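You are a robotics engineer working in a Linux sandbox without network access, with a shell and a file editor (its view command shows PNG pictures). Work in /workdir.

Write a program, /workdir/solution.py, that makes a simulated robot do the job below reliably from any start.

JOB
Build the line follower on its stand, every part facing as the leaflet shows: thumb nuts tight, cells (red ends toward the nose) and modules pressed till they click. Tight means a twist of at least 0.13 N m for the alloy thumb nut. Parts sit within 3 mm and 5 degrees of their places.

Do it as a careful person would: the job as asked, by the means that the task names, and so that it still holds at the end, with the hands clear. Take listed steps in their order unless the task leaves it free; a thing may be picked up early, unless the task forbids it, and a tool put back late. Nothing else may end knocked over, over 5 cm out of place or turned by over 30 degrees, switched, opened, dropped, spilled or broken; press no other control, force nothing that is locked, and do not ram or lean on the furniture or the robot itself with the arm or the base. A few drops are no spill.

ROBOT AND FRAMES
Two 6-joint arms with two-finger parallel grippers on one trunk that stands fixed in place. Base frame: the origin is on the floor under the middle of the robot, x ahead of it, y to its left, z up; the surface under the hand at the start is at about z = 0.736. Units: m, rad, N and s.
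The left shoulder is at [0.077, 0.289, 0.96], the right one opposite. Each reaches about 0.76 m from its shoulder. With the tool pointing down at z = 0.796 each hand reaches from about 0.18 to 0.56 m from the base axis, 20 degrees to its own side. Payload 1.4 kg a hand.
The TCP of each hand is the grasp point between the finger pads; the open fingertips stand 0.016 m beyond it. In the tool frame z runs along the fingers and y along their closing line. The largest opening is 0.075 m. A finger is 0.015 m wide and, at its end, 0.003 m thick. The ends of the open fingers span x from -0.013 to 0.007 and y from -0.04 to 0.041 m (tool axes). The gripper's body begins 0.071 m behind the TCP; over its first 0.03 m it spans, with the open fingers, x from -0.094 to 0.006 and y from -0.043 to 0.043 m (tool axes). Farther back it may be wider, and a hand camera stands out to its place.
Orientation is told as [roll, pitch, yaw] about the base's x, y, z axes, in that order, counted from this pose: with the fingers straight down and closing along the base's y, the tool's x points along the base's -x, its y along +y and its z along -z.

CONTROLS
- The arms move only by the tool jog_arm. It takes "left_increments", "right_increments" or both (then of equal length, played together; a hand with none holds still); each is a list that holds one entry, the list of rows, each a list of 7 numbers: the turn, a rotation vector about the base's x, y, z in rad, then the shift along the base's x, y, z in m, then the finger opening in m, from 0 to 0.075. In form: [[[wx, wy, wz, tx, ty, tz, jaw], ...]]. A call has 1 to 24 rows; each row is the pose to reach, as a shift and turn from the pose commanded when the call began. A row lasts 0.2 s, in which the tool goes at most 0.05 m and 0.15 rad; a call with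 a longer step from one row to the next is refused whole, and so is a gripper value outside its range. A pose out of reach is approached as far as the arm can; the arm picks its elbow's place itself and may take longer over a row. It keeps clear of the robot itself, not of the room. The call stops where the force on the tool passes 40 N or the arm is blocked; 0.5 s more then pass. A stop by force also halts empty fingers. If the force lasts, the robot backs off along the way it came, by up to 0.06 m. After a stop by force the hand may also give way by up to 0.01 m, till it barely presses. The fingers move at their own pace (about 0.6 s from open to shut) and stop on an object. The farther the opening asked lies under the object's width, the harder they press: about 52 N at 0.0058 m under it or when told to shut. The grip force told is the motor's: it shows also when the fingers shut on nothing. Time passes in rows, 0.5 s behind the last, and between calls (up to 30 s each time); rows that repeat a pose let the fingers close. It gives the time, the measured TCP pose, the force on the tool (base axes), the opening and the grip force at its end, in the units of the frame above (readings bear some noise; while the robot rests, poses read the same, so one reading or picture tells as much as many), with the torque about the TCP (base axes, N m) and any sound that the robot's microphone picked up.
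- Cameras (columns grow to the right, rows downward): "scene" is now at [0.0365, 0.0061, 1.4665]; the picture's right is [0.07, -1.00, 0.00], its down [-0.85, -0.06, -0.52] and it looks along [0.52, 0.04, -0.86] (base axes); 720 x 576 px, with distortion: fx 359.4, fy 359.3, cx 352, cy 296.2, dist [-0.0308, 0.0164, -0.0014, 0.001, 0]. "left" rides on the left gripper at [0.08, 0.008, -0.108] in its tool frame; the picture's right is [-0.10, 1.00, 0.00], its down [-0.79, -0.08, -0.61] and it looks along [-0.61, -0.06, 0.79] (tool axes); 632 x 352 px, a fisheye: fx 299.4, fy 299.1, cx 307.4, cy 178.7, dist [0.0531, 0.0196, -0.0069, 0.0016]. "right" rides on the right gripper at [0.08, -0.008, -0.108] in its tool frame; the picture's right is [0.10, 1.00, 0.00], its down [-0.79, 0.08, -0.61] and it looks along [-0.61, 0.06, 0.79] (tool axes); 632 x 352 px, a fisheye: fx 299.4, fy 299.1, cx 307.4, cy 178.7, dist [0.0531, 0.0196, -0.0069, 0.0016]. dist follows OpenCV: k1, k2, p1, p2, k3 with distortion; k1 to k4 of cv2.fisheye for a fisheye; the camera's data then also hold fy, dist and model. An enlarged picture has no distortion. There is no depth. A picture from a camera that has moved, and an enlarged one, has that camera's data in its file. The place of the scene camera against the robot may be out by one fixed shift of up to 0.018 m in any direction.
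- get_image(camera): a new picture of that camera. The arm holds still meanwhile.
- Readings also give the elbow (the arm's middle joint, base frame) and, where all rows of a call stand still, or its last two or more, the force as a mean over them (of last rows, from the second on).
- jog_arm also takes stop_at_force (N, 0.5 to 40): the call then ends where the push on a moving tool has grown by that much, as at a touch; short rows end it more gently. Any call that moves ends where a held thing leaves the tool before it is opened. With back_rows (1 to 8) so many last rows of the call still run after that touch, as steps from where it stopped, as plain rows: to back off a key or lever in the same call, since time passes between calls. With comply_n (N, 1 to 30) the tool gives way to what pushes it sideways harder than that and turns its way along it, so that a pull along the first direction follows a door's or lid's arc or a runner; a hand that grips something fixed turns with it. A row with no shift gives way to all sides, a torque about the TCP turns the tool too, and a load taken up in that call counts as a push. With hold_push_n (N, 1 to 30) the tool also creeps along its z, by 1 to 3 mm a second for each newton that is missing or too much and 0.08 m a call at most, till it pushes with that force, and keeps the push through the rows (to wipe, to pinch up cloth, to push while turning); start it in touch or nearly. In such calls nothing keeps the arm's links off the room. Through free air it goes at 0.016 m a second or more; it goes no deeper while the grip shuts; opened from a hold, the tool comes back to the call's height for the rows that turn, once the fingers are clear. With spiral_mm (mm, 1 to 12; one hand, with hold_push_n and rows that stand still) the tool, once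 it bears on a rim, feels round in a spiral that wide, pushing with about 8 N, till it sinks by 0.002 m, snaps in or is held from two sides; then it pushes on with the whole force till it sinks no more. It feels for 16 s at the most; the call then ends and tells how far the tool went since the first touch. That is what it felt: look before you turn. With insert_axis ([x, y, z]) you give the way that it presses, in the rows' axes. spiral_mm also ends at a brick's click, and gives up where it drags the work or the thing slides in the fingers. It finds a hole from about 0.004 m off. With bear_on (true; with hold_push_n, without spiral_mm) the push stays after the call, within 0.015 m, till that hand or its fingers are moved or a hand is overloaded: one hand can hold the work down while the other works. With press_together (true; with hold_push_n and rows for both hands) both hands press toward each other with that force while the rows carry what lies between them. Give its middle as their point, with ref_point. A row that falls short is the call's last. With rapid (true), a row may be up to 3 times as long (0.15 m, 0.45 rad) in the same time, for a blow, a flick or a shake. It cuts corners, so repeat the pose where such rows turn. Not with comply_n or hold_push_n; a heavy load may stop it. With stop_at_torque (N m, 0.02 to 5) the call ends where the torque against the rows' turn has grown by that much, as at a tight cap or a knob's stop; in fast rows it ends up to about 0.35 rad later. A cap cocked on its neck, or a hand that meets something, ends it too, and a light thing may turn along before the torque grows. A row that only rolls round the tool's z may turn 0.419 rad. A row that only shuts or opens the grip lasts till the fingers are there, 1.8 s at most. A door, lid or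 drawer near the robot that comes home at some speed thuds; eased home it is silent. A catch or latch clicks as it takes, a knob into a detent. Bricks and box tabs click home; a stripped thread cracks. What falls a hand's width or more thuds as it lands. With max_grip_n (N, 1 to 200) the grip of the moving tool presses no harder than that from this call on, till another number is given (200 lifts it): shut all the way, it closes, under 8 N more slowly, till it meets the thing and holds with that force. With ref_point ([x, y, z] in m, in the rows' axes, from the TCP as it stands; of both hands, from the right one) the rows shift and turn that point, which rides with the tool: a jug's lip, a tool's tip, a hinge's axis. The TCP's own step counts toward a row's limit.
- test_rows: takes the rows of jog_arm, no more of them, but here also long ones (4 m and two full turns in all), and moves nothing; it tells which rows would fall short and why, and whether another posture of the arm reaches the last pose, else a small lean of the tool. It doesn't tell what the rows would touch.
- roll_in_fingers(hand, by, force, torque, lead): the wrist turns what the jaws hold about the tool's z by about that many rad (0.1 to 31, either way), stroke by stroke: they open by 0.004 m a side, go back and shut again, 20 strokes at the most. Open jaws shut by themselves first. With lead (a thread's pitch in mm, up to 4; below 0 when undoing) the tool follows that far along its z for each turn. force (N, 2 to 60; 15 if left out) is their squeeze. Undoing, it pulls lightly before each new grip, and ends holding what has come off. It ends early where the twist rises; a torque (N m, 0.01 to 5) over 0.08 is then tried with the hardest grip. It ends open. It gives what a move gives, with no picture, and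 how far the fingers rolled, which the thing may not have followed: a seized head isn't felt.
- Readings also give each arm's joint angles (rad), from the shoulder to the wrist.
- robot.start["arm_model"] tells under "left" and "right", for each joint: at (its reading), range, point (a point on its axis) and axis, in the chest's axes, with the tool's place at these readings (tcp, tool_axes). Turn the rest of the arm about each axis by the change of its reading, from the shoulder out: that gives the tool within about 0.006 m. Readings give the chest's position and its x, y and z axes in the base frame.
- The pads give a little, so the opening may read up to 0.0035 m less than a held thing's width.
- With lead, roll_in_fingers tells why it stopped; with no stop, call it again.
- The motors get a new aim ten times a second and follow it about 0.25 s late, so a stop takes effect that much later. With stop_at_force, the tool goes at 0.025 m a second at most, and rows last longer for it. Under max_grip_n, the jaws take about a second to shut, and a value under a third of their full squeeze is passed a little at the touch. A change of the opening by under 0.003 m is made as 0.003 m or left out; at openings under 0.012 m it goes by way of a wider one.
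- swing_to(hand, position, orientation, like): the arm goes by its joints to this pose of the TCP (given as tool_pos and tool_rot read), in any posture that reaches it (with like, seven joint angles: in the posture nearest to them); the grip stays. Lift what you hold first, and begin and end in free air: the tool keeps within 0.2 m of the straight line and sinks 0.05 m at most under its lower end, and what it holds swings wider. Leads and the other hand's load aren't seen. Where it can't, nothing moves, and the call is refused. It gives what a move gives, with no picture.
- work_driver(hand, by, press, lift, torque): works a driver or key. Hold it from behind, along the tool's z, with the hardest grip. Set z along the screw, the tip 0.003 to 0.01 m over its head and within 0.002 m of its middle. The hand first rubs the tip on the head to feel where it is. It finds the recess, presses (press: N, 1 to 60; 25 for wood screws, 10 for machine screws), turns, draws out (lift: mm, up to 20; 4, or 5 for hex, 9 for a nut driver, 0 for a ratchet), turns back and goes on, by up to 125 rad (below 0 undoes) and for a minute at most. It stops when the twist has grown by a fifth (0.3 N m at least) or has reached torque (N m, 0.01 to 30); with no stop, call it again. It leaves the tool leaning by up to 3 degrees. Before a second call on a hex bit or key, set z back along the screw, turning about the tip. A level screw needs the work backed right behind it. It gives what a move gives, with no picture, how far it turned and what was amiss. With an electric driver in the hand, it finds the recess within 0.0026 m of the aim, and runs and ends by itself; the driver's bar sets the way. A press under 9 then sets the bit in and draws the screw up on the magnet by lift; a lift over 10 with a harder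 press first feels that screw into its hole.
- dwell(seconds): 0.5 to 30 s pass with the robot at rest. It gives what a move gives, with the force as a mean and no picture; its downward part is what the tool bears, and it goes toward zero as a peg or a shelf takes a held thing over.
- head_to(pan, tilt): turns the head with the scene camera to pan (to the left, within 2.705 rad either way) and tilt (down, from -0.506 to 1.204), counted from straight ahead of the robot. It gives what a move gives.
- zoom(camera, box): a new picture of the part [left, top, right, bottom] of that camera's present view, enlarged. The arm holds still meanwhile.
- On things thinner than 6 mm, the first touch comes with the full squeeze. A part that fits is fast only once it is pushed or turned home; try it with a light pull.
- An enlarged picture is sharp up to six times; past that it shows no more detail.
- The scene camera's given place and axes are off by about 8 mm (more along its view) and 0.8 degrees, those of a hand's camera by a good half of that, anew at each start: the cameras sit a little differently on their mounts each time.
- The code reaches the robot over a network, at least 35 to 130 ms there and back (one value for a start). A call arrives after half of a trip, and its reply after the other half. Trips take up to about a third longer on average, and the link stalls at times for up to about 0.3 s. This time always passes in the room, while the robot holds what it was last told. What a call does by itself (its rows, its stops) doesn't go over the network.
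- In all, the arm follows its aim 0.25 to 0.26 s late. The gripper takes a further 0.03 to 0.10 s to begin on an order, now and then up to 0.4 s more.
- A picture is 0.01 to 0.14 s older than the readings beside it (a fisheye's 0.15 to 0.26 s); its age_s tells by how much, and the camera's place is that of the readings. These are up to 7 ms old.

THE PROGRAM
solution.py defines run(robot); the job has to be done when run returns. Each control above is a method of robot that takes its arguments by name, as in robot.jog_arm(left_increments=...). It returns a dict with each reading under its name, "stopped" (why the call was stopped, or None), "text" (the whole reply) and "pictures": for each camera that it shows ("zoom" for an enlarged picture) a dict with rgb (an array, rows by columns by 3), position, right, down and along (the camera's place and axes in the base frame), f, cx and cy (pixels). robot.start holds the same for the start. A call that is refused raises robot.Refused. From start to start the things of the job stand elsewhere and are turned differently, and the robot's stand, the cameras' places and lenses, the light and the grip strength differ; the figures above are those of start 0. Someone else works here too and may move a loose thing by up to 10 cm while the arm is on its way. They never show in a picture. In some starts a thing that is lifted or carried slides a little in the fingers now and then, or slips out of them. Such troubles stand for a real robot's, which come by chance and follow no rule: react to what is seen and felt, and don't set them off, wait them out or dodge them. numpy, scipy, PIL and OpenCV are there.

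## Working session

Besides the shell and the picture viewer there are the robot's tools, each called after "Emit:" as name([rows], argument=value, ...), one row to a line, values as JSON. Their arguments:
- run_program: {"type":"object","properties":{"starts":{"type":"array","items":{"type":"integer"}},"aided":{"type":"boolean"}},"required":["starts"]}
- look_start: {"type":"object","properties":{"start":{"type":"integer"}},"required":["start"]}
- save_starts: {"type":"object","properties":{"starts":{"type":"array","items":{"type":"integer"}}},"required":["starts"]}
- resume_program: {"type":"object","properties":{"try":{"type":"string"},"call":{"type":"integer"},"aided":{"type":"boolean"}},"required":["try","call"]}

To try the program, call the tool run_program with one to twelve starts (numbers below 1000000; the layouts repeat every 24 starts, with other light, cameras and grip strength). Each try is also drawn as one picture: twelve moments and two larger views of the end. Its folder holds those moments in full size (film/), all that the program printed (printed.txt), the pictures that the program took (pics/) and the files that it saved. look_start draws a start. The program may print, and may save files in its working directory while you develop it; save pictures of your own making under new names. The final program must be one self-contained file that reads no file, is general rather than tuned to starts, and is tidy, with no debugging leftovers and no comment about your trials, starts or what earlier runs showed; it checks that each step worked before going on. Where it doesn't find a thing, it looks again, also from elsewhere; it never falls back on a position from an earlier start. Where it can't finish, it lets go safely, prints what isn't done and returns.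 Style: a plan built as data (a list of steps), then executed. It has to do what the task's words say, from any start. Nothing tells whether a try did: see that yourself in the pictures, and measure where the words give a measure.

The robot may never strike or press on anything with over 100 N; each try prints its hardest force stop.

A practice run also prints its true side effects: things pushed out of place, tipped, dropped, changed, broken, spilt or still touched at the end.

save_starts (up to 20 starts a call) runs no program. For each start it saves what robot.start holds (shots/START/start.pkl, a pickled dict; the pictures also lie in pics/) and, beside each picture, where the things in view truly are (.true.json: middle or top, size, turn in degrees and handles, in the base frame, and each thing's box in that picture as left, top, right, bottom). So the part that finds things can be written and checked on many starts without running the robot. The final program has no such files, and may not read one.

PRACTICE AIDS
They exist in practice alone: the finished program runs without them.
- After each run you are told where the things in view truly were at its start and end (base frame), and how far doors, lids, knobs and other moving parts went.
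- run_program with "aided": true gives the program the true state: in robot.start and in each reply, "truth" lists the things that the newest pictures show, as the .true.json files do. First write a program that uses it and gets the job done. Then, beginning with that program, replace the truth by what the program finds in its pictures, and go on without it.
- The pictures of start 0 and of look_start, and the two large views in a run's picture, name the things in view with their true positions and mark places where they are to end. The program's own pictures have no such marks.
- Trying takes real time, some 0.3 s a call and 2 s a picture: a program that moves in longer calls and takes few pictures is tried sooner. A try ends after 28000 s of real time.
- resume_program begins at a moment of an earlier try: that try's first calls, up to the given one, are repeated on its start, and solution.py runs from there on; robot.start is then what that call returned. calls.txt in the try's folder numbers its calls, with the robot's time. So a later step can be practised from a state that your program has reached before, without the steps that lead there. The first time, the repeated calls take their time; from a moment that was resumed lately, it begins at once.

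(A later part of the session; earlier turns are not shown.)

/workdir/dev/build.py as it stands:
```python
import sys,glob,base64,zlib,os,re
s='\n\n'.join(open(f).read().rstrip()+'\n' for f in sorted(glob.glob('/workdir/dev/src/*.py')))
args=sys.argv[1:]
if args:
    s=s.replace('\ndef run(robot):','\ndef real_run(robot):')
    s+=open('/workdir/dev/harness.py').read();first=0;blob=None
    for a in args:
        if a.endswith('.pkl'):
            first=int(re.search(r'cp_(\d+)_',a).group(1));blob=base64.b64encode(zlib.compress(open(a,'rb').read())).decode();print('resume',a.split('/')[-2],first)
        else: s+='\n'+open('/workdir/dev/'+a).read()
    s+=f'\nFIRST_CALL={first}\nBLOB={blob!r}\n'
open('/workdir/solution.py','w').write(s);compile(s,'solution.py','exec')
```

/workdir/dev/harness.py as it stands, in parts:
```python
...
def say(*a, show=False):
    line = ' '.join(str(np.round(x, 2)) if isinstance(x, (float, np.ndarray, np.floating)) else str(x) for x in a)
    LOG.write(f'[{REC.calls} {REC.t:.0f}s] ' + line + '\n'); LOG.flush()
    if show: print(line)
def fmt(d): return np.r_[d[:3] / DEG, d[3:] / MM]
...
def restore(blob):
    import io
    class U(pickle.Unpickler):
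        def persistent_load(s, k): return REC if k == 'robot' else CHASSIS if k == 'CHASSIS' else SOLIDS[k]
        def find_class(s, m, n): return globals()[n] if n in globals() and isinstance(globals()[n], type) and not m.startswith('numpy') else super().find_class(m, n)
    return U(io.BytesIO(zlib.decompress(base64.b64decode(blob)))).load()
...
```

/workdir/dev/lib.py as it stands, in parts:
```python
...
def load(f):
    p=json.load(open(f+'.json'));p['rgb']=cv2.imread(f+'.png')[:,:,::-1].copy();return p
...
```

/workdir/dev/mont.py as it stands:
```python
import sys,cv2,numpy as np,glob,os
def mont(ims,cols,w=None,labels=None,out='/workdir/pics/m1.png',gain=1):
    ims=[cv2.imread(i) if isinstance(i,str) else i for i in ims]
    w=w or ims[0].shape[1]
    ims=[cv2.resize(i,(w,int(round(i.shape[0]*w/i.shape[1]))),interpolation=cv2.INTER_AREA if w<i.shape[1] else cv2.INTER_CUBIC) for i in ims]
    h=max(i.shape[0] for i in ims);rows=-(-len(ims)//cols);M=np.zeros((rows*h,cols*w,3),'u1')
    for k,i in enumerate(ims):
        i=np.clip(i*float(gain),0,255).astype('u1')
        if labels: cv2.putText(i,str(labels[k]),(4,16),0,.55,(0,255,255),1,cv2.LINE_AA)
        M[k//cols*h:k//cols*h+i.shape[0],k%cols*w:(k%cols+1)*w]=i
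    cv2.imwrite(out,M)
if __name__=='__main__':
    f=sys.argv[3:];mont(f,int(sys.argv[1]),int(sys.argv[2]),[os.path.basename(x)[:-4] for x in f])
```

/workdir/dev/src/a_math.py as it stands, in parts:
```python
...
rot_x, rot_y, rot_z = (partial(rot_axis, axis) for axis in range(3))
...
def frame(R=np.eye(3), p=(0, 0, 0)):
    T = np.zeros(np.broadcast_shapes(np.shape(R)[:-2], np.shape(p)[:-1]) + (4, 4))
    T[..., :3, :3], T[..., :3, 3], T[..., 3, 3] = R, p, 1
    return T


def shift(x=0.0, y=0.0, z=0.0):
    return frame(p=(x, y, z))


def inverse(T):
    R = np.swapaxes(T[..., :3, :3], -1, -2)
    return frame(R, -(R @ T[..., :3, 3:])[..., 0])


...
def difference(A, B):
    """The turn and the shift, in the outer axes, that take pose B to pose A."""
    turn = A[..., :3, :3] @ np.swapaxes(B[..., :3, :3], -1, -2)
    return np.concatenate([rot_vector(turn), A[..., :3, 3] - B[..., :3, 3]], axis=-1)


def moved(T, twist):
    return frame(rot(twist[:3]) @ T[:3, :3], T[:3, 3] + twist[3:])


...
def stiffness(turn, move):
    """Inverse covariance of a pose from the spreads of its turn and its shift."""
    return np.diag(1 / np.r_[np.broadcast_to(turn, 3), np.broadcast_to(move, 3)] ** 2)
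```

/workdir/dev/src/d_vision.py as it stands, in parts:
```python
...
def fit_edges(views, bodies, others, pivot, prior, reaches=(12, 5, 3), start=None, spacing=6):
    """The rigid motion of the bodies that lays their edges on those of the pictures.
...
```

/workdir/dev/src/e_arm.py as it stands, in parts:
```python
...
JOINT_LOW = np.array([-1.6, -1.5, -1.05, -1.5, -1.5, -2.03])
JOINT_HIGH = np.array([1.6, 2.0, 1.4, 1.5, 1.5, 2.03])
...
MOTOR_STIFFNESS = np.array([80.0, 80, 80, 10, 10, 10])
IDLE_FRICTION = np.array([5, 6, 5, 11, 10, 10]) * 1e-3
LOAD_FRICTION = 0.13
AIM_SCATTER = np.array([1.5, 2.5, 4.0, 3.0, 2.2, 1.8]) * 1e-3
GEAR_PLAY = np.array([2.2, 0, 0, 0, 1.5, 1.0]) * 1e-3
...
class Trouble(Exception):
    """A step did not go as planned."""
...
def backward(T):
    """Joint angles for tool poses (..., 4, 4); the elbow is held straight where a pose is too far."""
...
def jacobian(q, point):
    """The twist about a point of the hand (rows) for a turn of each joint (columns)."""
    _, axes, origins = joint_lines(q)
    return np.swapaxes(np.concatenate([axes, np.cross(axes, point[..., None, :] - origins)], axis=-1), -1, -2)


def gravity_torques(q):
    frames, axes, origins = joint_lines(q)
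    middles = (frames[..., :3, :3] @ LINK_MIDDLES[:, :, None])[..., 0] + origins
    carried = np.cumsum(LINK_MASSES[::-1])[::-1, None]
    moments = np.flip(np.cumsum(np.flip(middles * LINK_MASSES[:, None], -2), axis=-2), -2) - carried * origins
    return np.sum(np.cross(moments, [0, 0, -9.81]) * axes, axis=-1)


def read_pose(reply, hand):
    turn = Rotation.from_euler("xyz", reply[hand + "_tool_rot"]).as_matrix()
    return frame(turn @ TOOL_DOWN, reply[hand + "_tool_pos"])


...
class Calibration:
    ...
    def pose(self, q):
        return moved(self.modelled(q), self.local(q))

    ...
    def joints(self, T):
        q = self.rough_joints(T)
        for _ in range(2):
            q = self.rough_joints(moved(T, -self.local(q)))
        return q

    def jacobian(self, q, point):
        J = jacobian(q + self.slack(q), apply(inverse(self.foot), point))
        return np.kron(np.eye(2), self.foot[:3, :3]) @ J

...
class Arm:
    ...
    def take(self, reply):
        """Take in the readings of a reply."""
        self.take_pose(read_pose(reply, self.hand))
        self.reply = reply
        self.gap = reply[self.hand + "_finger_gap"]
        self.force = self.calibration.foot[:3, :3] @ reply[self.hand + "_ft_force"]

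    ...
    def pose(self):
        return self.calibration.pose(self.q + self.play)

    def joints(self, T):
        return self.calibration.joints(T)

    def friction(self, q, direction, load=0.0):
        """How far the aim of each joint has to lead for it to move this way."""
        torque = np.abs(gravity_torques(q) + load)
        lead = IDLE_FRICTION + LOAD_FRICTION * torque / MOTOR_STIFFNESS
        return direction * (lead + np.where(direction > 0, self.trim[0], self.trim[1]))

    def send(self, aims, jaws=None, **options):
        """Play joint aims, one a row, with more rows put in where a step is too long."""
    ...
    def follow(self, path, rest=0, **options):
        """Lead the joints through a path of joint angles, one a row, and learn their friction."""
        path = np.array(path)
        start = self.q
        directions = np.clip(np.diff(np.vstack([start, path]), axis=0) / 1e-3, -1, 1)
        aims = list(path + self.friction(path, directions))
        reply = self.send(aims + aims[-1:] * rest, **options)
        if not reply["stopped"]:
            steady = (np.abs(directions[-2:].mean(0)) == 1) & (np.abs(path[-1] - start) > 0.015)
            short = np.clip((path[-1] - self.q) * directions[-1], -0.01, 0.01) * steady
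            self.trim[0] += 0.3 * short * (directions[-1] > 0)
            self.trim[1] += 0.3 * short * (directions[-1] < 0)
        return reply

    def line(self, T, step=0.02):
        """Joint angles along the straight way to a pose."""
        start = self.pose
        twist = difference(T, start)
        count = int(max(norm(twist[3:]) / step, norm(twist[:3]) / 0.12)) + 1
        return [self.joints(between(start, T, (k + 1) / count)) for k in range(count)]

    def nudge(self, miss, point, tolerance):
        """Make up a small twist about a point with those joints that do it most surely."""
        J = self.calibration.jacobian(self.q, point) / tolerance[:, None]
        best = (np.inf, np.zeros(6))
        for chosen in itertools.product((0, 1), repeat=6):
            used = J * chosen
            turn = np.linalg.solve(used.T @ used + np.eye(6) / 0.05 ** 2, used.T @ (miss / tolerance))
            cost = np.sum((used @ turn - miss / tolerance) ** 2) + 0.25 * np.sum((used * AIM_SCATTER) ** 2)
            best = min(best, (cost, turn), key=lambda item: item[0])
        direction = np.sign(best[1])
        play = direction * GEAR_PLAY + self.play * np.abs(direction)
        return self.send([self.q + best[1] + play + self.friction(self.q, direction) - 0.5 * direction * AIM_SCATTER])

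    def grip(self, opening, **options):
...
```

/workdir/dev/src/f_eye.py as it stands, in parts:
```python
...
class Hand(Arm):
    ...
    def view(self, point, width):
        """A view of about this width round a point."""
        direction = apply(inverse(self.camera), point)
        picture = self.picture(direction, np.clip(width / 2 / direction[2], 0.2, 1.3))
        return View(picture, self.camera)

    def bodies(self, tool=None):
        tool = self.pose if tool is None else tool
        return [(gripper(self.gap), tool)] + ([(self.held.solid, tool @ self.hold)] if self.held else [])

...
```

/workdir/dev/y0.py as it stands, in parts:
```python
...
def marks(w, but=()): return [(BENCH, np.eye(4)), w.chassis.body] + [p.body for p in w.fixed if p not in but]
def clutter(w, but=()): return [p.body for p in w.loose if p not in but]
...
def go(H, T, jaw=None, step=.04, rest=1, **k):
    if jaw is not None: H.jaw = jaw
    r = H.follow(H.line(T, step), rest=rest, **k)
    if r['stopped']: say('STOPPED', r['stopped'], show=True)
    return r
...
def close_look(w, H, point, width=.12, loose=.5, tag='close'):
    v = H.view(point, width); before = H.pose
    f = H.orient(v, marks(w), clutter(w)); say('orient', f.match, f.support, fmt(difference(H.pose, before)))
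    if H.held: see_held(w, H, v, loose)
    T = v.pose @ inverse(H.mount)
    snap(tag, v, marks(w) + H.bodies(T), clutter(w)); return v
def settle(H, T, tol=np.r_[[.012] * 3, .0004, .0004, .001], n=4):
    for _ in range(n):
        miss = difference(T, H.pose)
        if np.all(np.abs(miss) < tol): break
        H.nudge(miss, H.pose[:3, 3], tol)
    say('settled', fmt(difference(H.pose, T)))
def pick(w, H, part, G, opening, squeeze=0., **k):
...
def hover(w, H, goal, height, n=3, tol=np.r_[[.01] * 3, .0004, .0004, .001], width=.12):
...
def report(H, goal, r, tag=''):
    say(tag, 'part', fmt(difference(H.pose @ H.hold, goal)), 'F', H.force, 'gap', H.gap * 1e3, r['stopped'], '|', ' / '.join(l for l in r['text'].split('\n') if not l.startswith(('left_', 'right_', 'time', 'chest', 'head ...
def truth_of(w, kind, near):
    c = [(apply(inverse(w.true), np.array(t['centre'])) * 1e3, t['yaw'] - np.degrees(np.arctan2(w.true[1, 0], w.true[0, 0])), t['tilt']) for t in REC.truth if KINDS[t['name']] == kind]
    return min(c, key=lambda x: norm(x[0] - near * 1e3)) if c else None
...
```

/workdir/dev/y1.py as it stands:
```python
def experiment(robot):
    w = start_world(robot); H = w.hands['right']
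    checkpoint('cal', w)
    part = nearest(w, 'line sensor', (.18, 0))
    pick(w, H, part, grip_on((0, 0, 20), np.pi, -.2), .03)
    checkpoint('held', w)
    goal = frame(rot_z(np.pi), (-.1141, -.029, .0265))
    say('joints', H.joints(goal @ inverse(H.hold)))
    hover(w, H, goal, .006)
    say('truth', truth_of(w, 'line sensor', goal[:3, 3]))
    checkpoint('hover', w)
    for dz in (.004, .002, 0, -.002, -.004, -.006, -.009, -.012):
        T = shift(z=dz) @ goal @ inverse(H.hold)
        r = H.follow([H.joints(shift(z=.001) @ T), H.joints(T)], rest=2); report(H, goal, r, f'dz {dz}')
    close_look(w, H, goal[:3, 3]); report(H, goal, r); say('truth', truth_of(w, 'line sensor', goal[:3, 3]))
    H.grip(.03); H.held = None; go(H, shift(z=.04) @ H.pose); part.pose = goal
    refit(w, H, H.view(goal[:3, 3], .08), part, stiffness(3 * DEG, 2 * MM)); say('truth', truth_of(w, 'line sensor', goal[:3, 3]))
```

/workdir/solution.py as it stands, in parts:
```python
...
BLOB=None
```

```bash
cd /workdir; python3 dev/mont.py 3 520 runs/011_start1/s00{06,12,16,17,26,30}*.jpg; cat > dev/jl.py <<'E'
from lib import *
import sys
L=pickle.load(open(f'../runs/{sys.argv[1]}/log.pkl','rb'));h=sys.argv[2];a,b=int(sys.argv[3]),int(sys.argv[4]);first=int(sys.argv[5]) if len(sys.argv)>5 else 0
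S=inverse(shift(.06,.3*(1 if h=='left' else -1),.96));C=read_pose(L[0][2],h);q=backward(S@C)
np.set_printoptions(precision=0,suppress=True)
for i,(n,k,e,t) in enumerate(L):
    if n=='jog_arm' and h+'_increments' in k:
        rows=k[h+'_increments'][0];C=moved(C,np.array(rows[-1][:6]));q1=backward(S@read_pose(e,h));aim=backward(S@C)
        if a<=i+first<=b: print(i+first,len(rows),'aim-q0',(aim-q)*1e3,'moved',(q1-q)*1e3,'aim-q1',(aim-q1)*1e3,'g',np.round(gravity_torques(q1),1).tolist())
        q=q1
        if e['stopped']: C=read_pose(e,h)
E
cd dev; python3 jl.py 011_start1 right 5 28
```

```text
5 7 aim-q0 [ 839. -322.  415. -395.    9.  931.] moved [ 840. -313.  403. -381.    0.  913.] aim-q1 [ -1.  -9.  12. -13.   8.  18.] g [0.0, 3.6, 5.6, 0.4, -0.0, 0.0]
7 6 aim-q0 [ 460.  478. -245. -270.  108.  183.] moved [ 460.  467. -234. -257.   97.  175.] aim-q1 [ -1.  11. -12. -13.  11.   8.] g [0.0, 7.0, 5.4, 0.4, -0.0, 0.0]
9 8 aim-q0 [-689.  298. -298.  206.  -27.  -96.] moved [-694.  280. -272.  184.  -32.  -93.] aim-q1 [  5.  19. -26.  21.   5.  -3.] g [0.0, 8.7, 5.0, 0.1, -0.0, 0.0]
11 6 aim-q0 [ 473.  246. -332.  213.  -24.  174.] moved [ 477.  226. -319.  205.  -21.  168.] aim-q1 [ -4.  20. -12.   9.  -3.   6.] g [0.0, 10.0, 5.0, -0.1, 0.0, 0.0]
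13 2 aim-q0 [-4. -1.  1.  4. 10. -7.] moved [ 1.  0. -4.  6.  3.  1.] aim-q1 [-5. -1.  4. -2.  7. -8.] g [0.0, 10.0, 5.0, -0.1, 0.0, 0.0]
14 4 aim-q0 [-164.  250. -324.  300.   44. -422.] moved [-164.  227. -304.  284.   38. -408.] aim-q1 [  0.  23. -20.  17.   6. -14.] g [0.0, 10.9, 4.6, -0.5, -0.1, 0.0]
15 3 aim-q0 [   2.   70.   99. -157.  -15.  -16.] moved [   1.   60.   81. -143.   -7.   -8.] aim-q1 [  1.  10.  18. -14.  -8.  -8.] g [0.0, 11.0, 4.5, -0.5, -0.1, 0.0]
18 3 aim-q0 [  8.  50.  45. -91.   9.   2.] moved [  4.  38.  34. -78.   2.   2.] aim-q1 [  4.  13.  11. -13.   8.   0.] g [0.0, 11.1, 4.4, -0.5, -0.1, 0.0]
19 5 aim-q0 [  4.  28.  20. -38.   1.  -1.] moved [  0.   7.   4. -25.  -0.  -0.] aim-q1 [  4.  20.  15. -13.   1.  -1.] g [0.0, 11.1, 4.4, -0.5, -0.1, 0.0]
20 1 aim-q0 [ 5. 21.  0. 19.  0. -0.] moved [ 0. -1.  0.  2.  0.  0.] aim-q1 [ 5. 21. -0. 17. -0. -0.] g [0.0, 11.1, 4.4, -0.5, -0.1, 0.0]
21 1 aim-q0 [ 5. 21.  0. -0.  0. -0.] moved [-0.  1. -1.  4. -1. -2.] aim-q1 [ 5. 20.  1. -4.  1.  2.] g [0.0, 11.1, 4.4, -0.5, -0.1, 0.0]
22 1 aim-q0 [  5.  20.   0. -15.   0.  12.] moved [ 0. -0.  1. -3.  1.  2.] aim-q1 [  5.  21.  -1. -12.  -1.  10.] g [0.0, 11.1, 4.4, -0.5, -0.1, 0.0]
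23 1 aim-q0 [ 5. 20.  0.  0.  0. -0.] moved [ 0.  2. -2.  2. -1. -2.] aim-q1 [ 5. 18.  2. -2.  1.  2.] g [0.0, 11.1, 4.4, -0.5, -0.1, 0.0]
24 2 aim-q0 [-0. -0.  0. -0.  0. -0.] moved [-1. -3.  2. -1.  2.  0.] aim-q1 [ 1.  3. -2.  1. -2. -0.] g [0.0, 11.1, 4.4, -0.5, -0.1, 0.0]
25 3 aim-q0 [ -3. -70. -50.  99.   2.  -3.] moved [ -3. -40. -44.  91.  -1.  -0.] aim-q1 [ -0. -30.  -6.   8.   3.  -2.] g [0.0, 11.1, 4.5, -0.5, -0.1, 0.0]
27 3 aim-q0 [  -4.  -84. -138.  200.    3.    0.] moved [  -2.  -77. -106.  169.   -0.    1.] aim-q1 [ -2.  -7. -32.  31.   3.  -0.] g [0.0, 10.9, 4.7, -0.5, -0.1, 0.0]
28 9 aim-q0 [ 534.  411. -728.  307. -161.  782.] moved [ 306.  148. -285.  125.  -90.  424.] aim-q1 [ 228.  264. -443.  181.  -71.  358.] g [0.0, 11.6, 4.7, -0.4, 0.0, 0.0]
```

View /workdir/pics/m1.png

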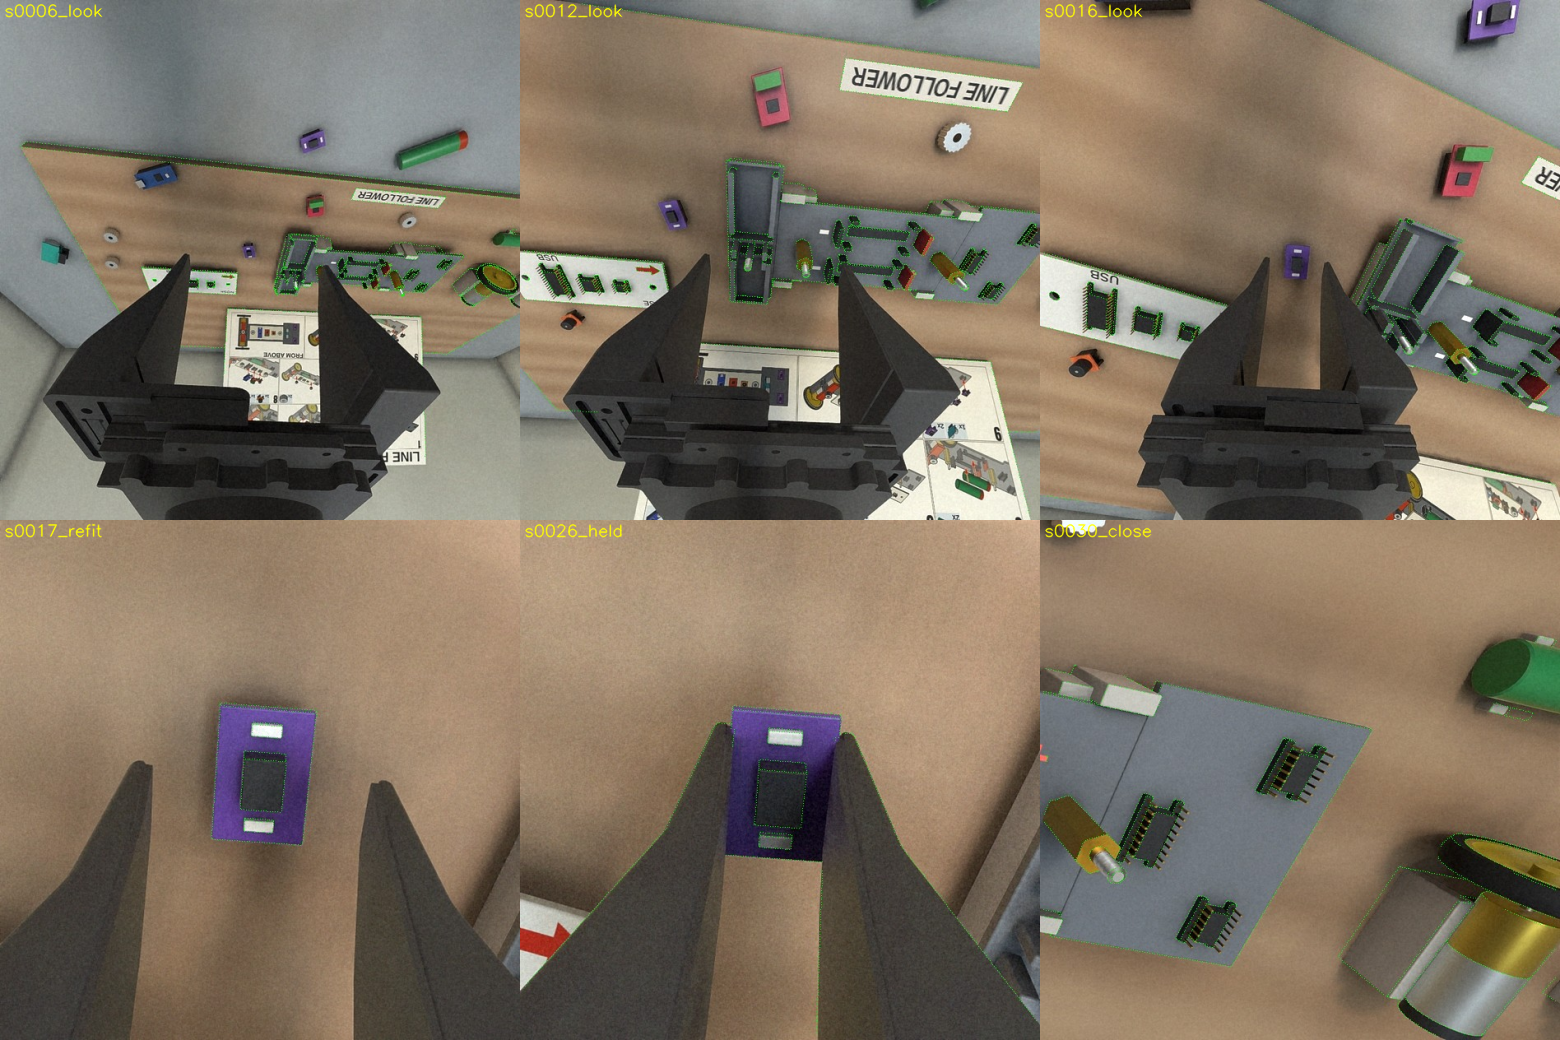

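```bash
cd /workdir/dev; python3 - <<'E'
s=open('src/e_arm.py').read()
s=s.replace("IDLE_FRICTION = np.array([5, 6, 5, 11, 10, 10]) * 1e-3","IDLE_FRICTION = np.array([6.5, 6, 5, 11, 11, 11]) * 1e-3")
s=s.replace('''            steady = (np.abs(directions[-2:].mean(0)) == 1) & (np.abs(path[-1] - start) > 0.015)
            short = np.clip((path[-1] - self.q) * directions[-1], -0.01, 0.01) * steady
            self.trim[0] += 0.3 * short * (directions[-1] > 0)
            self.trim[1] += 0.3 * short * (directions[-1] < 0)
        return reply
''','''            steady = (np.abs(directions[-2:].mean(0)) == 1) & (np.abs(path[-1] - start) > 0.005)
            slow = len(path) > 2 and np.abs(path[-1] - path[-3]).max() < 0.04
            self.learn_friction(path[-1], directions[-1] * steady * slow, 0.3)
        return reply

    def learn_friction(self, meant, direction, gain):
        short = gain * np.clip((meant - self.q) * direction, -0.008, 0.008)
        self.trim = np.clip(self.trim + short * np.array([direction > 0, direction < 0]), -0.012, 0.02)
''')
s=s.replace('''        play = direction * GEAR_PLAY + self.play * np.abs(direction)
        return self.send([self.q + best[1] + play + self.friction(self.q, direction) - 0.5 * direction * AIM_SCATTER])
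''','''        meant = self.q + best[1] + direction * GEAR_PLAY + self.play * np.abs(direction)
        reply = self.send([meant + self.friction(self.q, direction)])
        self.learn_friction(meant, direction, 0.5)
        return reply
''')
open('src/e_arm.py','w').write(s)
s=open('y0.py').read()
s=s.replace('''    r = H.follow(H.line(T, step), rest=rest, **k)
''','''    q = H.joints(T)
    if np.any(q < JOINT_LOW) or np.any(q > JOINT_HIGH): raise Trouble(f'reach {q}')
    r = H.follow(H.line(T, step), rest=rest, **k)
''')
s=s.replace("        H.nudge(miss, H.pose[:3, 3], tol)\n","        H.nudge(miss, H.pose[:3, 3], tol); say(' nudged', fmt(difference(H.pose, T)), H.trim.ravel() * 1e3)\n")
s=s.replace("startswith(('left_', 'right_',","startswith(('left', 'right',")
open('y0.py','w').write(s)
E
sed -i 's/np.pi, -.2), .03)/np.pi, .45), .03)/' y1.py; python3 build.py y0.py y1.py
```

```text
(no output)
```

Emit:
run_program(starts=[1], aided=true)

```text
start 1: the program ran to its end; ended at 59 s after 56 calls; force stops 0; side effects: none; picture: runs/012_start1/film.png
truly, at the start (base frame, m): drive unit middle [0.531, 0.173, 0.78], turned -95.0 degrees; drive unit middle [0.523, 0.074, 0.78], turned -95.0 degrees; clamp bar middle [0.5, 0.253, 0.762], turned -95.0 degrees; upper deck middle [0.529, -0.417, 0.764], turned -95.0 degrees; lithium cell middle [0.316, -0.123, 0.745], turned -66.0 degrees; line sensor middle [0.462, -0.322, 0.755], turned 100.0 degrees; lithium cell middle [0.434, 0.073, 0.757], turned -95.0 degrees; line sensor middle [0.31, -0.255, 0.743], turned 23.0 degrees; alloy thumb nut middle [0.401, -0.109, 0.753], turned -14.0 degrees; alloy thumb nut middle [0.435, -0.511, 0.753], turned 27.0 degrees; alloy thumb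 nut middle [0.49, -0.533, 0.753], turned -79.0 degrees; controller board middle [0.347, -0.426, 0.755], turned 17.0 degrees; driver module middle [0.381, -0.239, 0.757], turned 103.0 degrees; buzzer module middle [0.587, -0.466, 0.757], turned 25.0 degrees; range sensor middle [0.482, -0.618, 0.743], turned 57.0 degrees
truly, at the end (base frame, m): drive unit middle [0.531, 0.173, 0.78], turned -95.0 degrees; drive unit middle [0.523, 0.074, 0.78], turned -95.0 degrees; clamp bar middle [0.5, 0.253, 0.762], turned -95.0 degrees; upper deck middle [0.529, -0.417, 0.764], turned -95.0 degrees; lithium cell middle [0.316, -0.123, 0.745], turned -66.0 degrees; line sensor middle [0.468, -0.025, 0.782], turned 85.0 degrees; lithium cell middle [0.434, 0.073, 0.757], turned -95.0 degrees; line sensor middle [0.31, -0.255, 0.743], turned 23.0 degrees; alloy thumb nut middle [0.401, -0.109, 0.753], turned -14.0 degrees; alloy thumb nut middle [0.435, -0.511, 0.753], turned 27.0 degrees; alloy thumb nut middle [0.49, -0.533, 0.753], turned -79.0 degrees; controller board middle [0.347, -0.426, 0.755], turned 17.0 degrees; driver module middle [0.381, -0.239, 0.757], turned 103.0 degrees; buzzer module middle [0.587, -0.466, 0.757], turned 25.0 degrees; range sensor middle [0.482, -0.618, 0.743], turned 57.0 degrees; robot chassis middle [0.487, -0.141, 0.785], turned -95.0 degrees
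calls 56 sim 59 real 82
```

```bash
cd /workdir; tail -n +7 runs/012_start1/log.txt
```

```text
[16 19s] look 0.78 679.15 [ 0.08 -0.06 -0.34  1.11 -0.1   0.16]
[17 19s] refit line sensor 0.82 [-0.48 -0.12 -0.15  0.13 -2.07 -1.45]
[19 22s] at grip [ 0.2  -0.08 -0.04 -0.1   1.14 -0.29]
[20 23s]  nudged [-0.61 -0.24 -0.02 -0.02 -2.26  0.06] [ 0.   -0.69  0.36 -4.    0.    0.    0.   -0.9   0.   -1.44  0.17  0.29]
[21 24s]  nudged [-0.16 -0.23 -0.01 -0.17 -0.42 -0.53] [ 0.   -1.21  0.36 -4.    0.    0.    0.   -0.9   0.   -1.9   0.17  0.29]
[21 24s] settled [-0.16 -0.23 -0.01 -0.17 -0.42 -0.53]
[22 25s] grip 15.2 55.2 [ 0.17 -0.2   0.02 -0.26  0.82  0.31]
[24 26s] held 0.63 [ 0.15  0.99  0.18  0.32 -0.03  0.01] sd [0.29 0.2  0.23 0.14 0.04 0.21]
[24 26s] joints [ 0.67  0.8  -0.1   0.49  0.35  0.7 ]
[28 31s] orient 0.72 618.48 [-0.57 -0.42 -0.15  2.81 -1.21 -1.32]
[28 31s] held 0.61 [ 0.   -0.23 -0.03 -0.12 -0.02  0.07] sd [0.53 0.53 0.42 0.35 0.08 0.54]
[29 33s] hover [-0.05 -0.05 -0.19 -0.02  0.9  -0.24]
[30 33s] orient 0.63 433.75 [ 0.36  0.22 -0.06 -0.88  1.53  1.09]
[30 33s] held 0.61 [-0.02 -0.14 -0.06  0.01 -0.03 -0.06] sd [0.47 0.33 0.34 0.22 0.07 0.34]
[30 33s] miss [-0.5  -0.29  0.25  1.04 -2.54 -0.83]
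[31 35s]  nudged [-0.51 -0.26  0.08  1.48 -1.02  0.52] [ 0.   -2.5   2.49 -8.    0.    0.    0.   -0.9   0.   -0.51 -0.17 -0.97]
[32 36s]  nudged [-0.22  0.41  0.12 -0.86  0.43  0.2 ] [ 0.   -2.06  2.49 -8.    0.    1.54  0.   -0.9   0.   -3.53 -1.95 -0.97]
[33 36s]  nudged [-0.56  0.1  -0.01  0.93 -0.38  0.13] [  0.    -2.06   2.49 -11.19   1.03   1.54   0.    -0.9    0.    -3.53  -1.95  -0.97]
[34 37s]  nudged [-0.05 -0.08  0.04 -0.05  0.16  0.42] [ -0.27  -2.06   2.49 -11.19   0.05   1.54   0.    -0.9    0.    -4.18  -1.95  -0.97]
[34 37s] settled [-0.05 -0.08  0.04 -0.05  0.16  0.42]
[35 37s] orient 0.63 418.26 [-0.28 -0.08  0.03  0.96 -0.51 -1.26]
[35 37s] held 0.62 [-0.06  0.79 -0.04  0.02  0.04  0.23] sd [0.46 0.39 0.34 0.23 0.07 0.32]
[35 37s] miss [ 1.06  0.02 -0.03 -0.54  0.19  0.92]
[36 39s]  nudged [-0.22 -0.33 -0.29 -1.53  0.04  0.44] [ -2.06  -2.06   2.49 -11.19  -2.32  -0.51   0.    -0.16   0.    -4.18  -1.95  -0.97]
[37 40s]  nudged [-0.39 -0.49 -0.05 -0.62 -0.21 -0.5 ] [-2.06 -2.06  2.49 -9.41 -2.32 -0.51  0.35 -0.16  0.   -4.18 -1.95 -1.83]
[38 40s]  nudged [-0.33 -0.82  0.27 -0.7  -0.38 -0.4 ] [-2.06 -2.06  2.49 -9.41 -2.37 -0.51  0.35 -0.16  0.   -4.18 -1.95 -4.05]
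[39 41s]  nudged [-0.33 -0.78  0.03  0.47  0.69 -0.49] [-2.06 -2.06  2.49 -9.41 -2.37  1.06 -0.4  -0.16  0.   -4.18 -1.95 -4.05]
[39 41s] settled [-0.33 -0.78  0.03  0.47  0.69 -0.49]
[40 41s] orient 0.62 416.24 [ 0.23  0.08  0.16 -2.02  0.07  0.45]
[40 41s] held 0.53 [-0.04  0.38 -0.02 -0.04  0.02  0.16] sd [0.49 0.42 0.35 0.24 0.07 0.34]
[40 41s] miss [ 0.44  0.57 -0.08  1.26 -0.62  0.22]
[41 42s]  nudged [-0.36 -0.5  -0.19 -1.84  0.82 -0.19] [-2.06 -2.06  2.49 -7.22 -1.51  0.43 -0.4  -0.16  0.   -4.18 -1.95 -4.05]
[42 43s]  nudged [-0.64 -0.87 -0.25 -0.5  -0.33 -0.19] [-2.06 -2.06  2.49 -8.85 -0.12  0.43 -0.4  -0.16  0.   -4.18 -1.95 -4.05]
[43 44s]  nudged [-0.48 -1.03 -0.22 -0.12  0.01 -0.01] [-2.06 -2.06  2.49 -8.85 -0.36  0.43 -0.4  -0.16  0.   -4.18 -1.95 -4.05]
[44 45s]  nudged [-0.48 -1.03 -0.22 -0.4  -0.21 -0.01] [-2.06 -2.06  2.49 -8.85 -0.36  0.43 -0.4  -0.16  0.   -4.18 -1.95 -4.05]
[44 45s] settled [-0.48 -1.03 -0.22 -0.4  -0.21 -0.01]
[44 45s] truth (array([-113.24,  -29.51,   39.5 ]), np.float64(179.80158039857704), 2)
[45 46s] dz 0.004 part [ 0.15 -0.4  -0.1  -0.57 -0.21  0.8 ] F [-2.64  1.73  4.13] gap 15.0 None | 
[46 48s] dz 0.002 part [ 0.15 -0.43  0.03 -0.38  0.11  0.7 ] F [-2.35  1.85  4.73] gap 15.0 None | 
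[47 49s] dz 0 part [ 0.26 -0.29  0.01 -0.32  0.15  0.57] F [-1.18  2.26  3.64] gap 15.0 None | 
[48 51s] dz -0.002 part [ 0.26 -0.29  0.01 -0.52  0.13  0.47] F [-0.97  0.85  5.02] gap 15.0 None | 
[49 52s] dz -0.004 part [ 0.26 -0.29  0.01 -0.32  0.16 -0.03] F [ 1.07 -2.    5.27] gap 15.0 None | 
[50 53s] dz -0.006 part [ 0.26 -0.29  0.01 -0.43  0.25 -0.13] F [ 0.88 -2.22  5.56] gap 15.0 None | 
[51 55s] dz -0.009 part [ 0.27 -0.19  0.06 -0.65  0.13 -0.24] F [ 0.48 -0.87  6.89] gap 15.0 None | 
[52 56s] dz -0.012 part [ 0.38 -0.2   0.01 -0.74  0.26 -0.56] F [ 0.29 -1.    7.78] gap 15.0 None | 
[53 56s] orient 0.61 394.44 [ 0.05  0.15 -0.17  0.61  1.13  1.38]
[53 56s] held 0.53 [-0.12 -0.23 -0.04 -0.05  0.02 -0.01] sd [0.5  0.41 0.37 0.25 0.07 0.36]
[53 56s]  part [ 0.61  0.1  -0.08 -0.43  1.36  0.79] F [ 0.29 -1.    7.78] gap 15.0 None | 
[53 56s] truth (array([-114.32,  -28.6 ,   34.5 ]), np.float64(179.80158039857704), 2)
[56 59s] refit line sensor 0.79 [-0.45 -0.41 -0.15  2.38 -0.83  2.09]
[56 59s] truth (array([-114.32,  -28.6 ,   34.5 ]), np.float64(179.80158039857704), 0)
```

```bash
cd /workdir/dev; cat > y2.py <<'E'
def experiment(robot):
    w = restore(BLOB); H = w.hands['right']; part = H.held
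    goal = frame(rot_z(np.pi), (-.1141, -.029, .0265))
    go(H, shift(z=.014) @ H.pose, step=.005)
    rng = np.random.default_rng(0); q0 = H.q.copy(); D = []; H.trim[:] = 0
    for k in range(60):
        d = np.zeros(6); js = [k // 6] if k < 36 else rng.choice(6, 3, replace=False)
        for j in js: d[j] = rng.choice([-1, 1]) * rng.uniform(.002, .008) - .7 * (H.q - q0)[j]
        qa = H.q.copy(); aim = H.q + d + H.friction(H.q, np.sign(d))
        H.send([aim] * (1 + 2 * (k % 2))); qb = H.q.copy()
        v = H.view(goal[:3, 3] + [.03, .02, 0], .17); T0 = H.calibration.pose(H.q); v.pose = T0 @ H.mount
        f = fit_edges([v], marks(w), clutter(w) + H.bodies(T0), T0[:3, 3], stiffness(.02, .005), (16, 8, 4, 3, 3), spacing=4)
        D.append(dict(d=d, qa=qa, aim=aim, qb=qb, q=H.q.copy(), T0=T0, T=inverse(f.motion) @ T0, match=f.match, J=H.calibration.jacobian(H.q, T0[:3, 3]), C=np.linalg.inv(f.certainty)))
    pickle.dump(D, open('D.pkl', 'wb'))
    hover(w, H, goal, .006, n=2)
    down = (H.calibration.foot[:3, :3].T @ [0, 0, -1.]).tolist()
    T = shift(z=-.001) @ goal @ inverse(H.hold)
    r = H.follow(H.line(T, .002)); report(H, goal, r, 'down')
    for n in (8, 14, 20, 28):
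        r = robot.jog_arm(right_increments=[[[0, 0, 0, 0, 0, 0, 0.]] * 15], hold_push_n=n, insert_axis=down); H.take(r); report(H, goal, r, f'push {n}'); say(r['text'] if n == 8 else '')
        close_look(w, H, goal[:3, 3]); report(H, goal, r); say('truth', truth_of(w, 'line sensor', goal[:3, 3]))
E
python3 build.py y0.py y2.py ../runs/012_start1/cp_0044_hover.pkl
```

```text
resume 012_start1 44
```

Emit:
resume_program(try="012_start1", call=44, aided=true)

```text
start 1: the program ran to its end; ended at 153 s after 145 calls; force stops 0; side effects: lf eye0 is still touched; picture: runs/013_start1/film.png
truly, at the start (base frame, m): drive unit middle [0.531, 0.173, 0.78], turned -95.0 degrees; drive unit middle [0.523, 0.074, 0.78], turned -95.0 degrees; clamp bar middle [0.5, 0.253, 0.762], turned -95.0 degrees; upper deck middle [0.529, -0.417, 0.764], turned -95.0 degrees; lithium cell middle [0.316, -0.123, 0.745], turned -66.0 degrees; line sensor middle [0.462, -0.322, 0.755], turned 100.0 degrees; lithium cell middle [0.434, 0.073, 0.757], turned -95.0 degrees; line sensor middle [0.31, -0.255, 0.743], turned 23.0 degrees; alloy thumb nut middle [0.401, -0.109, 0.753], turned -14.0 degrees; alloy thumb nut middle [0.435, -0.511, 0.753], turned 27.0 degrees; alloy thumb nut middle [0.49, -0.533, 0.753], turned -79.0 degrees; controller board middle [0.347, -0.426, 0.755], turned 17.0 degrees; driver module middle [0.381, -0.239, 0.757], turned 103.0 degrees; buzzer module middle [0.587, -0.466, 0.757], turned 25.0 degrees; range sensor middle [0.482, -0.618, 0.743], turned 57.0 degrees
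truly, at the end (base frame, m): drive unit middle [0.531, 0.174, 0.78], turned -95.0 degrees; drive unit middle [0.523, 0.074, 0.78], turned -95.0 degrees; clamp bar middle [0.5, 0.253, 0.762], turned -95.0 degrees; upper deck middle [0.529, -0.417, 0.764], turned -95.0 degrees; lithium cell middle [0.316, -0.123, 0.745], turned -66.0 degrees; line sensor middle [0.469, -0.024, 0.781], turned 87.0 degrees; lithium cell middle [0.434, 0.073, 0.757], turned -95.0 degrees; line sensor middle [0.31, -0.255, 0.743], turned 23.0 degrees; alloy thumb nut middle [0.402, -0.109, 0.753], turned -14.0 degrees; alloy thumb nut middle [0.435, -0.511, 0.753], turned 27.0 degrees; alloy thumb nut middle [0.49, -0.533, 0.753], turned -79.0 degrees; controller board middle [0.347, -0.426, 0.755], turned 17.0 degrees; driver module middle [0.382, -0.238, 0.757], turned 103.0 degrees; buzzer module middle [0.587, -0.466, 0.757], turned 25.0 degrees; range sensor middle [0.482, -0.618, 0.743], turned 57.0 degrees; robot chassis middle [0.487, -0.141, 0.785], turned -95.0 degrees
calls 189 sim 152 real 181
```

```bash
cd /workdir; ls runs | tail -2; cat runs/013*/log.txt
```

```text
012_start1
013_start1
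[169 126s] orient 0.72 621.82 [-0.3  -0.1  -0.17  2.19 -0.79 -0.08]
[169 126s] held 0.6 [ 0.03 -1.29  0.01 -0.05 -0.02 -0.33] sd [0.51 0.58 0.42 0.34 0.08 0.52]
[170 128s] hover [ 0.06 -0.03  0.3  -0.21 -0.97 -1.41]
[171 128s] orient 0.62 409.29 [ 0.19  0.17  0.01 -1.73  0.45  0.37]
[171 128s] held 0.56 [ 0.05  0.95 -0.1   0.05 -0.01  0.23] sd [0.49 0.39 0.35 0.24 0.07 0.35]
[171 128s] miss [ 0.68 -0.12 -0.28  2.02  0.33  1.27]
[172 129s]  nudged [-0.48 -0.16  0.1  -1.73  0.69  0.23] [ 0.    0.23  0.   -0.73  2.    1.87 -0.09  1.88  2.37 -2.4  -0.47 -1.38]
[173 130s]  nudged [-0.93 -0.82 -0.12  1.27 -1.89 -0.79] [ 0.    0.23  0.   -3.55  2.47  1.88 -0.09  1.88  2.37 -2.4  -0.47 -1.38]
[174 131s]  nudged [-0.65 -1.04 -0.22  1.48 -0.66 -0.94] [ 0.    0.23  0.   -3.55  0.28  1.88 -0.09  1.88  2.37  1.6  -0.47 -1.38]
[175 132s]  nudged [-0.03 -0.17  0.03 -2.15  1.41  0.71] [ 0.    0.23  0.   -3.55  0.28  1.88 -0.09  1.2   2.37 -2.4  -0.86 -1.38]
[175 132s] settled [-0.03 -0.17  0.03 -2.15  1.41  0.71]
[176 132s] orient 0.63 428.55 [-0.12 -0.1  -0.19  1.66  0.39 -1.18]
[176 132s] held 0.54 [-0.02  0.43  0.03  0.02  0.02  0.1 ] sd [0.49 0.41 0.35 0.24 0.07 0.34]
[176 132s] miss [ 0.57  0.12  0.27  0.65 -1.82  0.83]
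[177 133s]  nudged [-0.81  0.04  0.   -1.51  1.04 -0.54] [ 0.    0.23  0.   -0.05  0.28  1.88 -0.09  2.64  2.37 -2.4  -1.73 -1.8 ]
[178 134s]  nudged [-1.26 -0.56 -0.09  1.31 -0.55 -0.85] [ 0.    0.23  0.   -2.88  2.05  1.88 -0.09  3.52  2.37 -2.4  -1.73 -1.8 ]
[179 134s]  nudged [-0.52 -0.62 -0.25 -0.77  0.25 -0.53] [-0.73  0.23  0.   -2.88  0.92  0.92 -0.09  3.52  2.37 -3.74 -1.73 -1.8 ]
[180 135s]  nudged [-0.3  -0.73 -0.41  0.22  1.53 -0.66] [-0.73  0.23  0.   -0.25 -0.09  0.92 -0.09  3.52  2.37 -3.74 -1.73 -1.8 ]
[180 135s] settled [-0.3  -0.73 -0.41  0.22  1.53 -0.66]
[181 137s] down part [ 0.1  -0.45 -0.07  1.93  1.36  0.96] F [-4.39  3.55  0.96] gap 15.0 None | 
[182 140s] push 8 part [ 0.5  -0.3   0.39  1.12  1.37 -1.02] F [-1.37 -0.35  9.7 ] gap 15.0 None | 
[182 140s] time: 140.2
left_tool_pos: [0.3068, 0.3792, 0.9788]
left_tool_rot: [0.003, 0.016, 0.01]
left_ft_force: [-1.0, -0.4, 0.8]
left_mean force: [-0.04, -0.05, 0.01]
left_wrist_torque: [0.0, 0.01, -0.02]
left_finger_gap: 0.075
left_grasp_force: 0.1
left_joint angles: [-0.264, 0.124, 0.0, 1.7, 1.33, 1.578, -0.255]
left_elbow: [0.1111, 0.314, 1.2222]
right_tool_pos: [0.4678, -0.0154, 0.8]
right_tool_rot: [0.003, -0.55, -0.097]
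right_ft_force: [-0.1, 1.4, 9.7]
right_mean force: [1.33, 2.01, 7.19]
right_wrist_torque: [-0.05, 0.18, -0.01]
right_finger_gap: 0.015
right_grasp_force: 54.8
right_joint angles: [0.677, 0.782, 0.0, 1.503, 0.442, 1.943, 0.695]
right_elbow: [0.2199, -0.1709, 1.147]
right joints allow a turn about the tool's z of: [1.222, -2.793]
chest position: [-0.0001, 0.0, 0.9601]
chest axes: [[1.0, 0.0, 0.0003], [0.0, 1.0, 0.0], [-0.0003, 0.0, 1.0]]
[183 140s] orient 0.61 390.79 [ 0.27  0.04  0.57 -1.53 -0.58  2.3 ]
[183 140s] held 0.53 [ 0.04 -0.26 -0.07 -0.09  0.02  0.02] sd [0.5  0.41 0.37 0.26 0.08 0.37]
[183 140s]  part [ 1.05 -0.21  0.97 -0.31  0.97  1.03] F [-1.37 -0.35  9.7 ] gap 15.0 None | 
[183 140s] truth (array([-115.31,  -28.68,   34.5 ]), np.float64(180.80158039857704), 3)
[184 144s] push 14 part [ 1.54 -0.24  1.26 -0.14  2.1  -0.2 ] F [ 1.38 -4.34 14.93] gap 15.0 None | 
[184 144s] 
[185 144s] orient 0.57 372.18 [ 0.29 -0.06 -0.1   0.01  0.06  0.62]
[185 144s] held 0.51 [-0.12 -0.    0.04  0.02 -0.01  0.01] sd [0.51 0.42 0.37 0.27 0.08 0.38]
[185 144s]  part [ 1.83 -0.11  1.1  -0.33  2.03  0.33] F [ 1.38 -4.34 14.93] gap 15.0 None | 
[185 144s] truth (array([-115.4 ,  -27.69,   34.5 ]), np.float64(180.80158039857704), 3)
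[186 148s] push 20 part [ 1.99 -0.32  1.39  0.08  1.94 -0.82] F [ 2.16 -6.3  21.19] gap 15.0 None | heard: snap
[186 148s] 
[187 148s] orient 0.57 364.21 [ 0.07  0.01  0.03 -0.16 -0.    0.97]
[187 148s] held 0.57 [-0.02 -0.01  0.08 -0.06  0.    0.02] sd [0.5  0.42 0.38 0.26 0.08 0.37]
[187 148s]  part [ 2.12 -0.21  1.33 -0.3   1.82 -0.08] F [ 2.16 -6.3  21.19] gap 15.0 None | heard: snap
[187 148s] truth (array([-115.4 ,  -27.69,   33.5 ]), np.float64(180.80158039857704), 3)
[188 152s] push 28 part [ 2.2  -0.45  1.54 -0.01  2.01 -1.24] F [  6.83 -11.37  28.39] gap 15.0 None | 
[188 152s] 
[189 152s] orient 0.55 356.92 [ 0.07  0.04  0.04 -0.14  0.34  1.47]
[189 152s] held 0.55 [-0.01  0.14 -0.08 -0.02  0.02 -0.02] sd [0.5  0.42 0.38 0.26 0.07 0.36]
[189 152s]  part [ 2.13 -0.34  1.65 -0.3   1.91 -0.14] F [  6.83 -11.37  28.39] gap 15.0 None | 
[189 152s] truth (array([-115.4 ,  -27.69,   33.5 ]), np.float64(181.80158039857704), 3)
```

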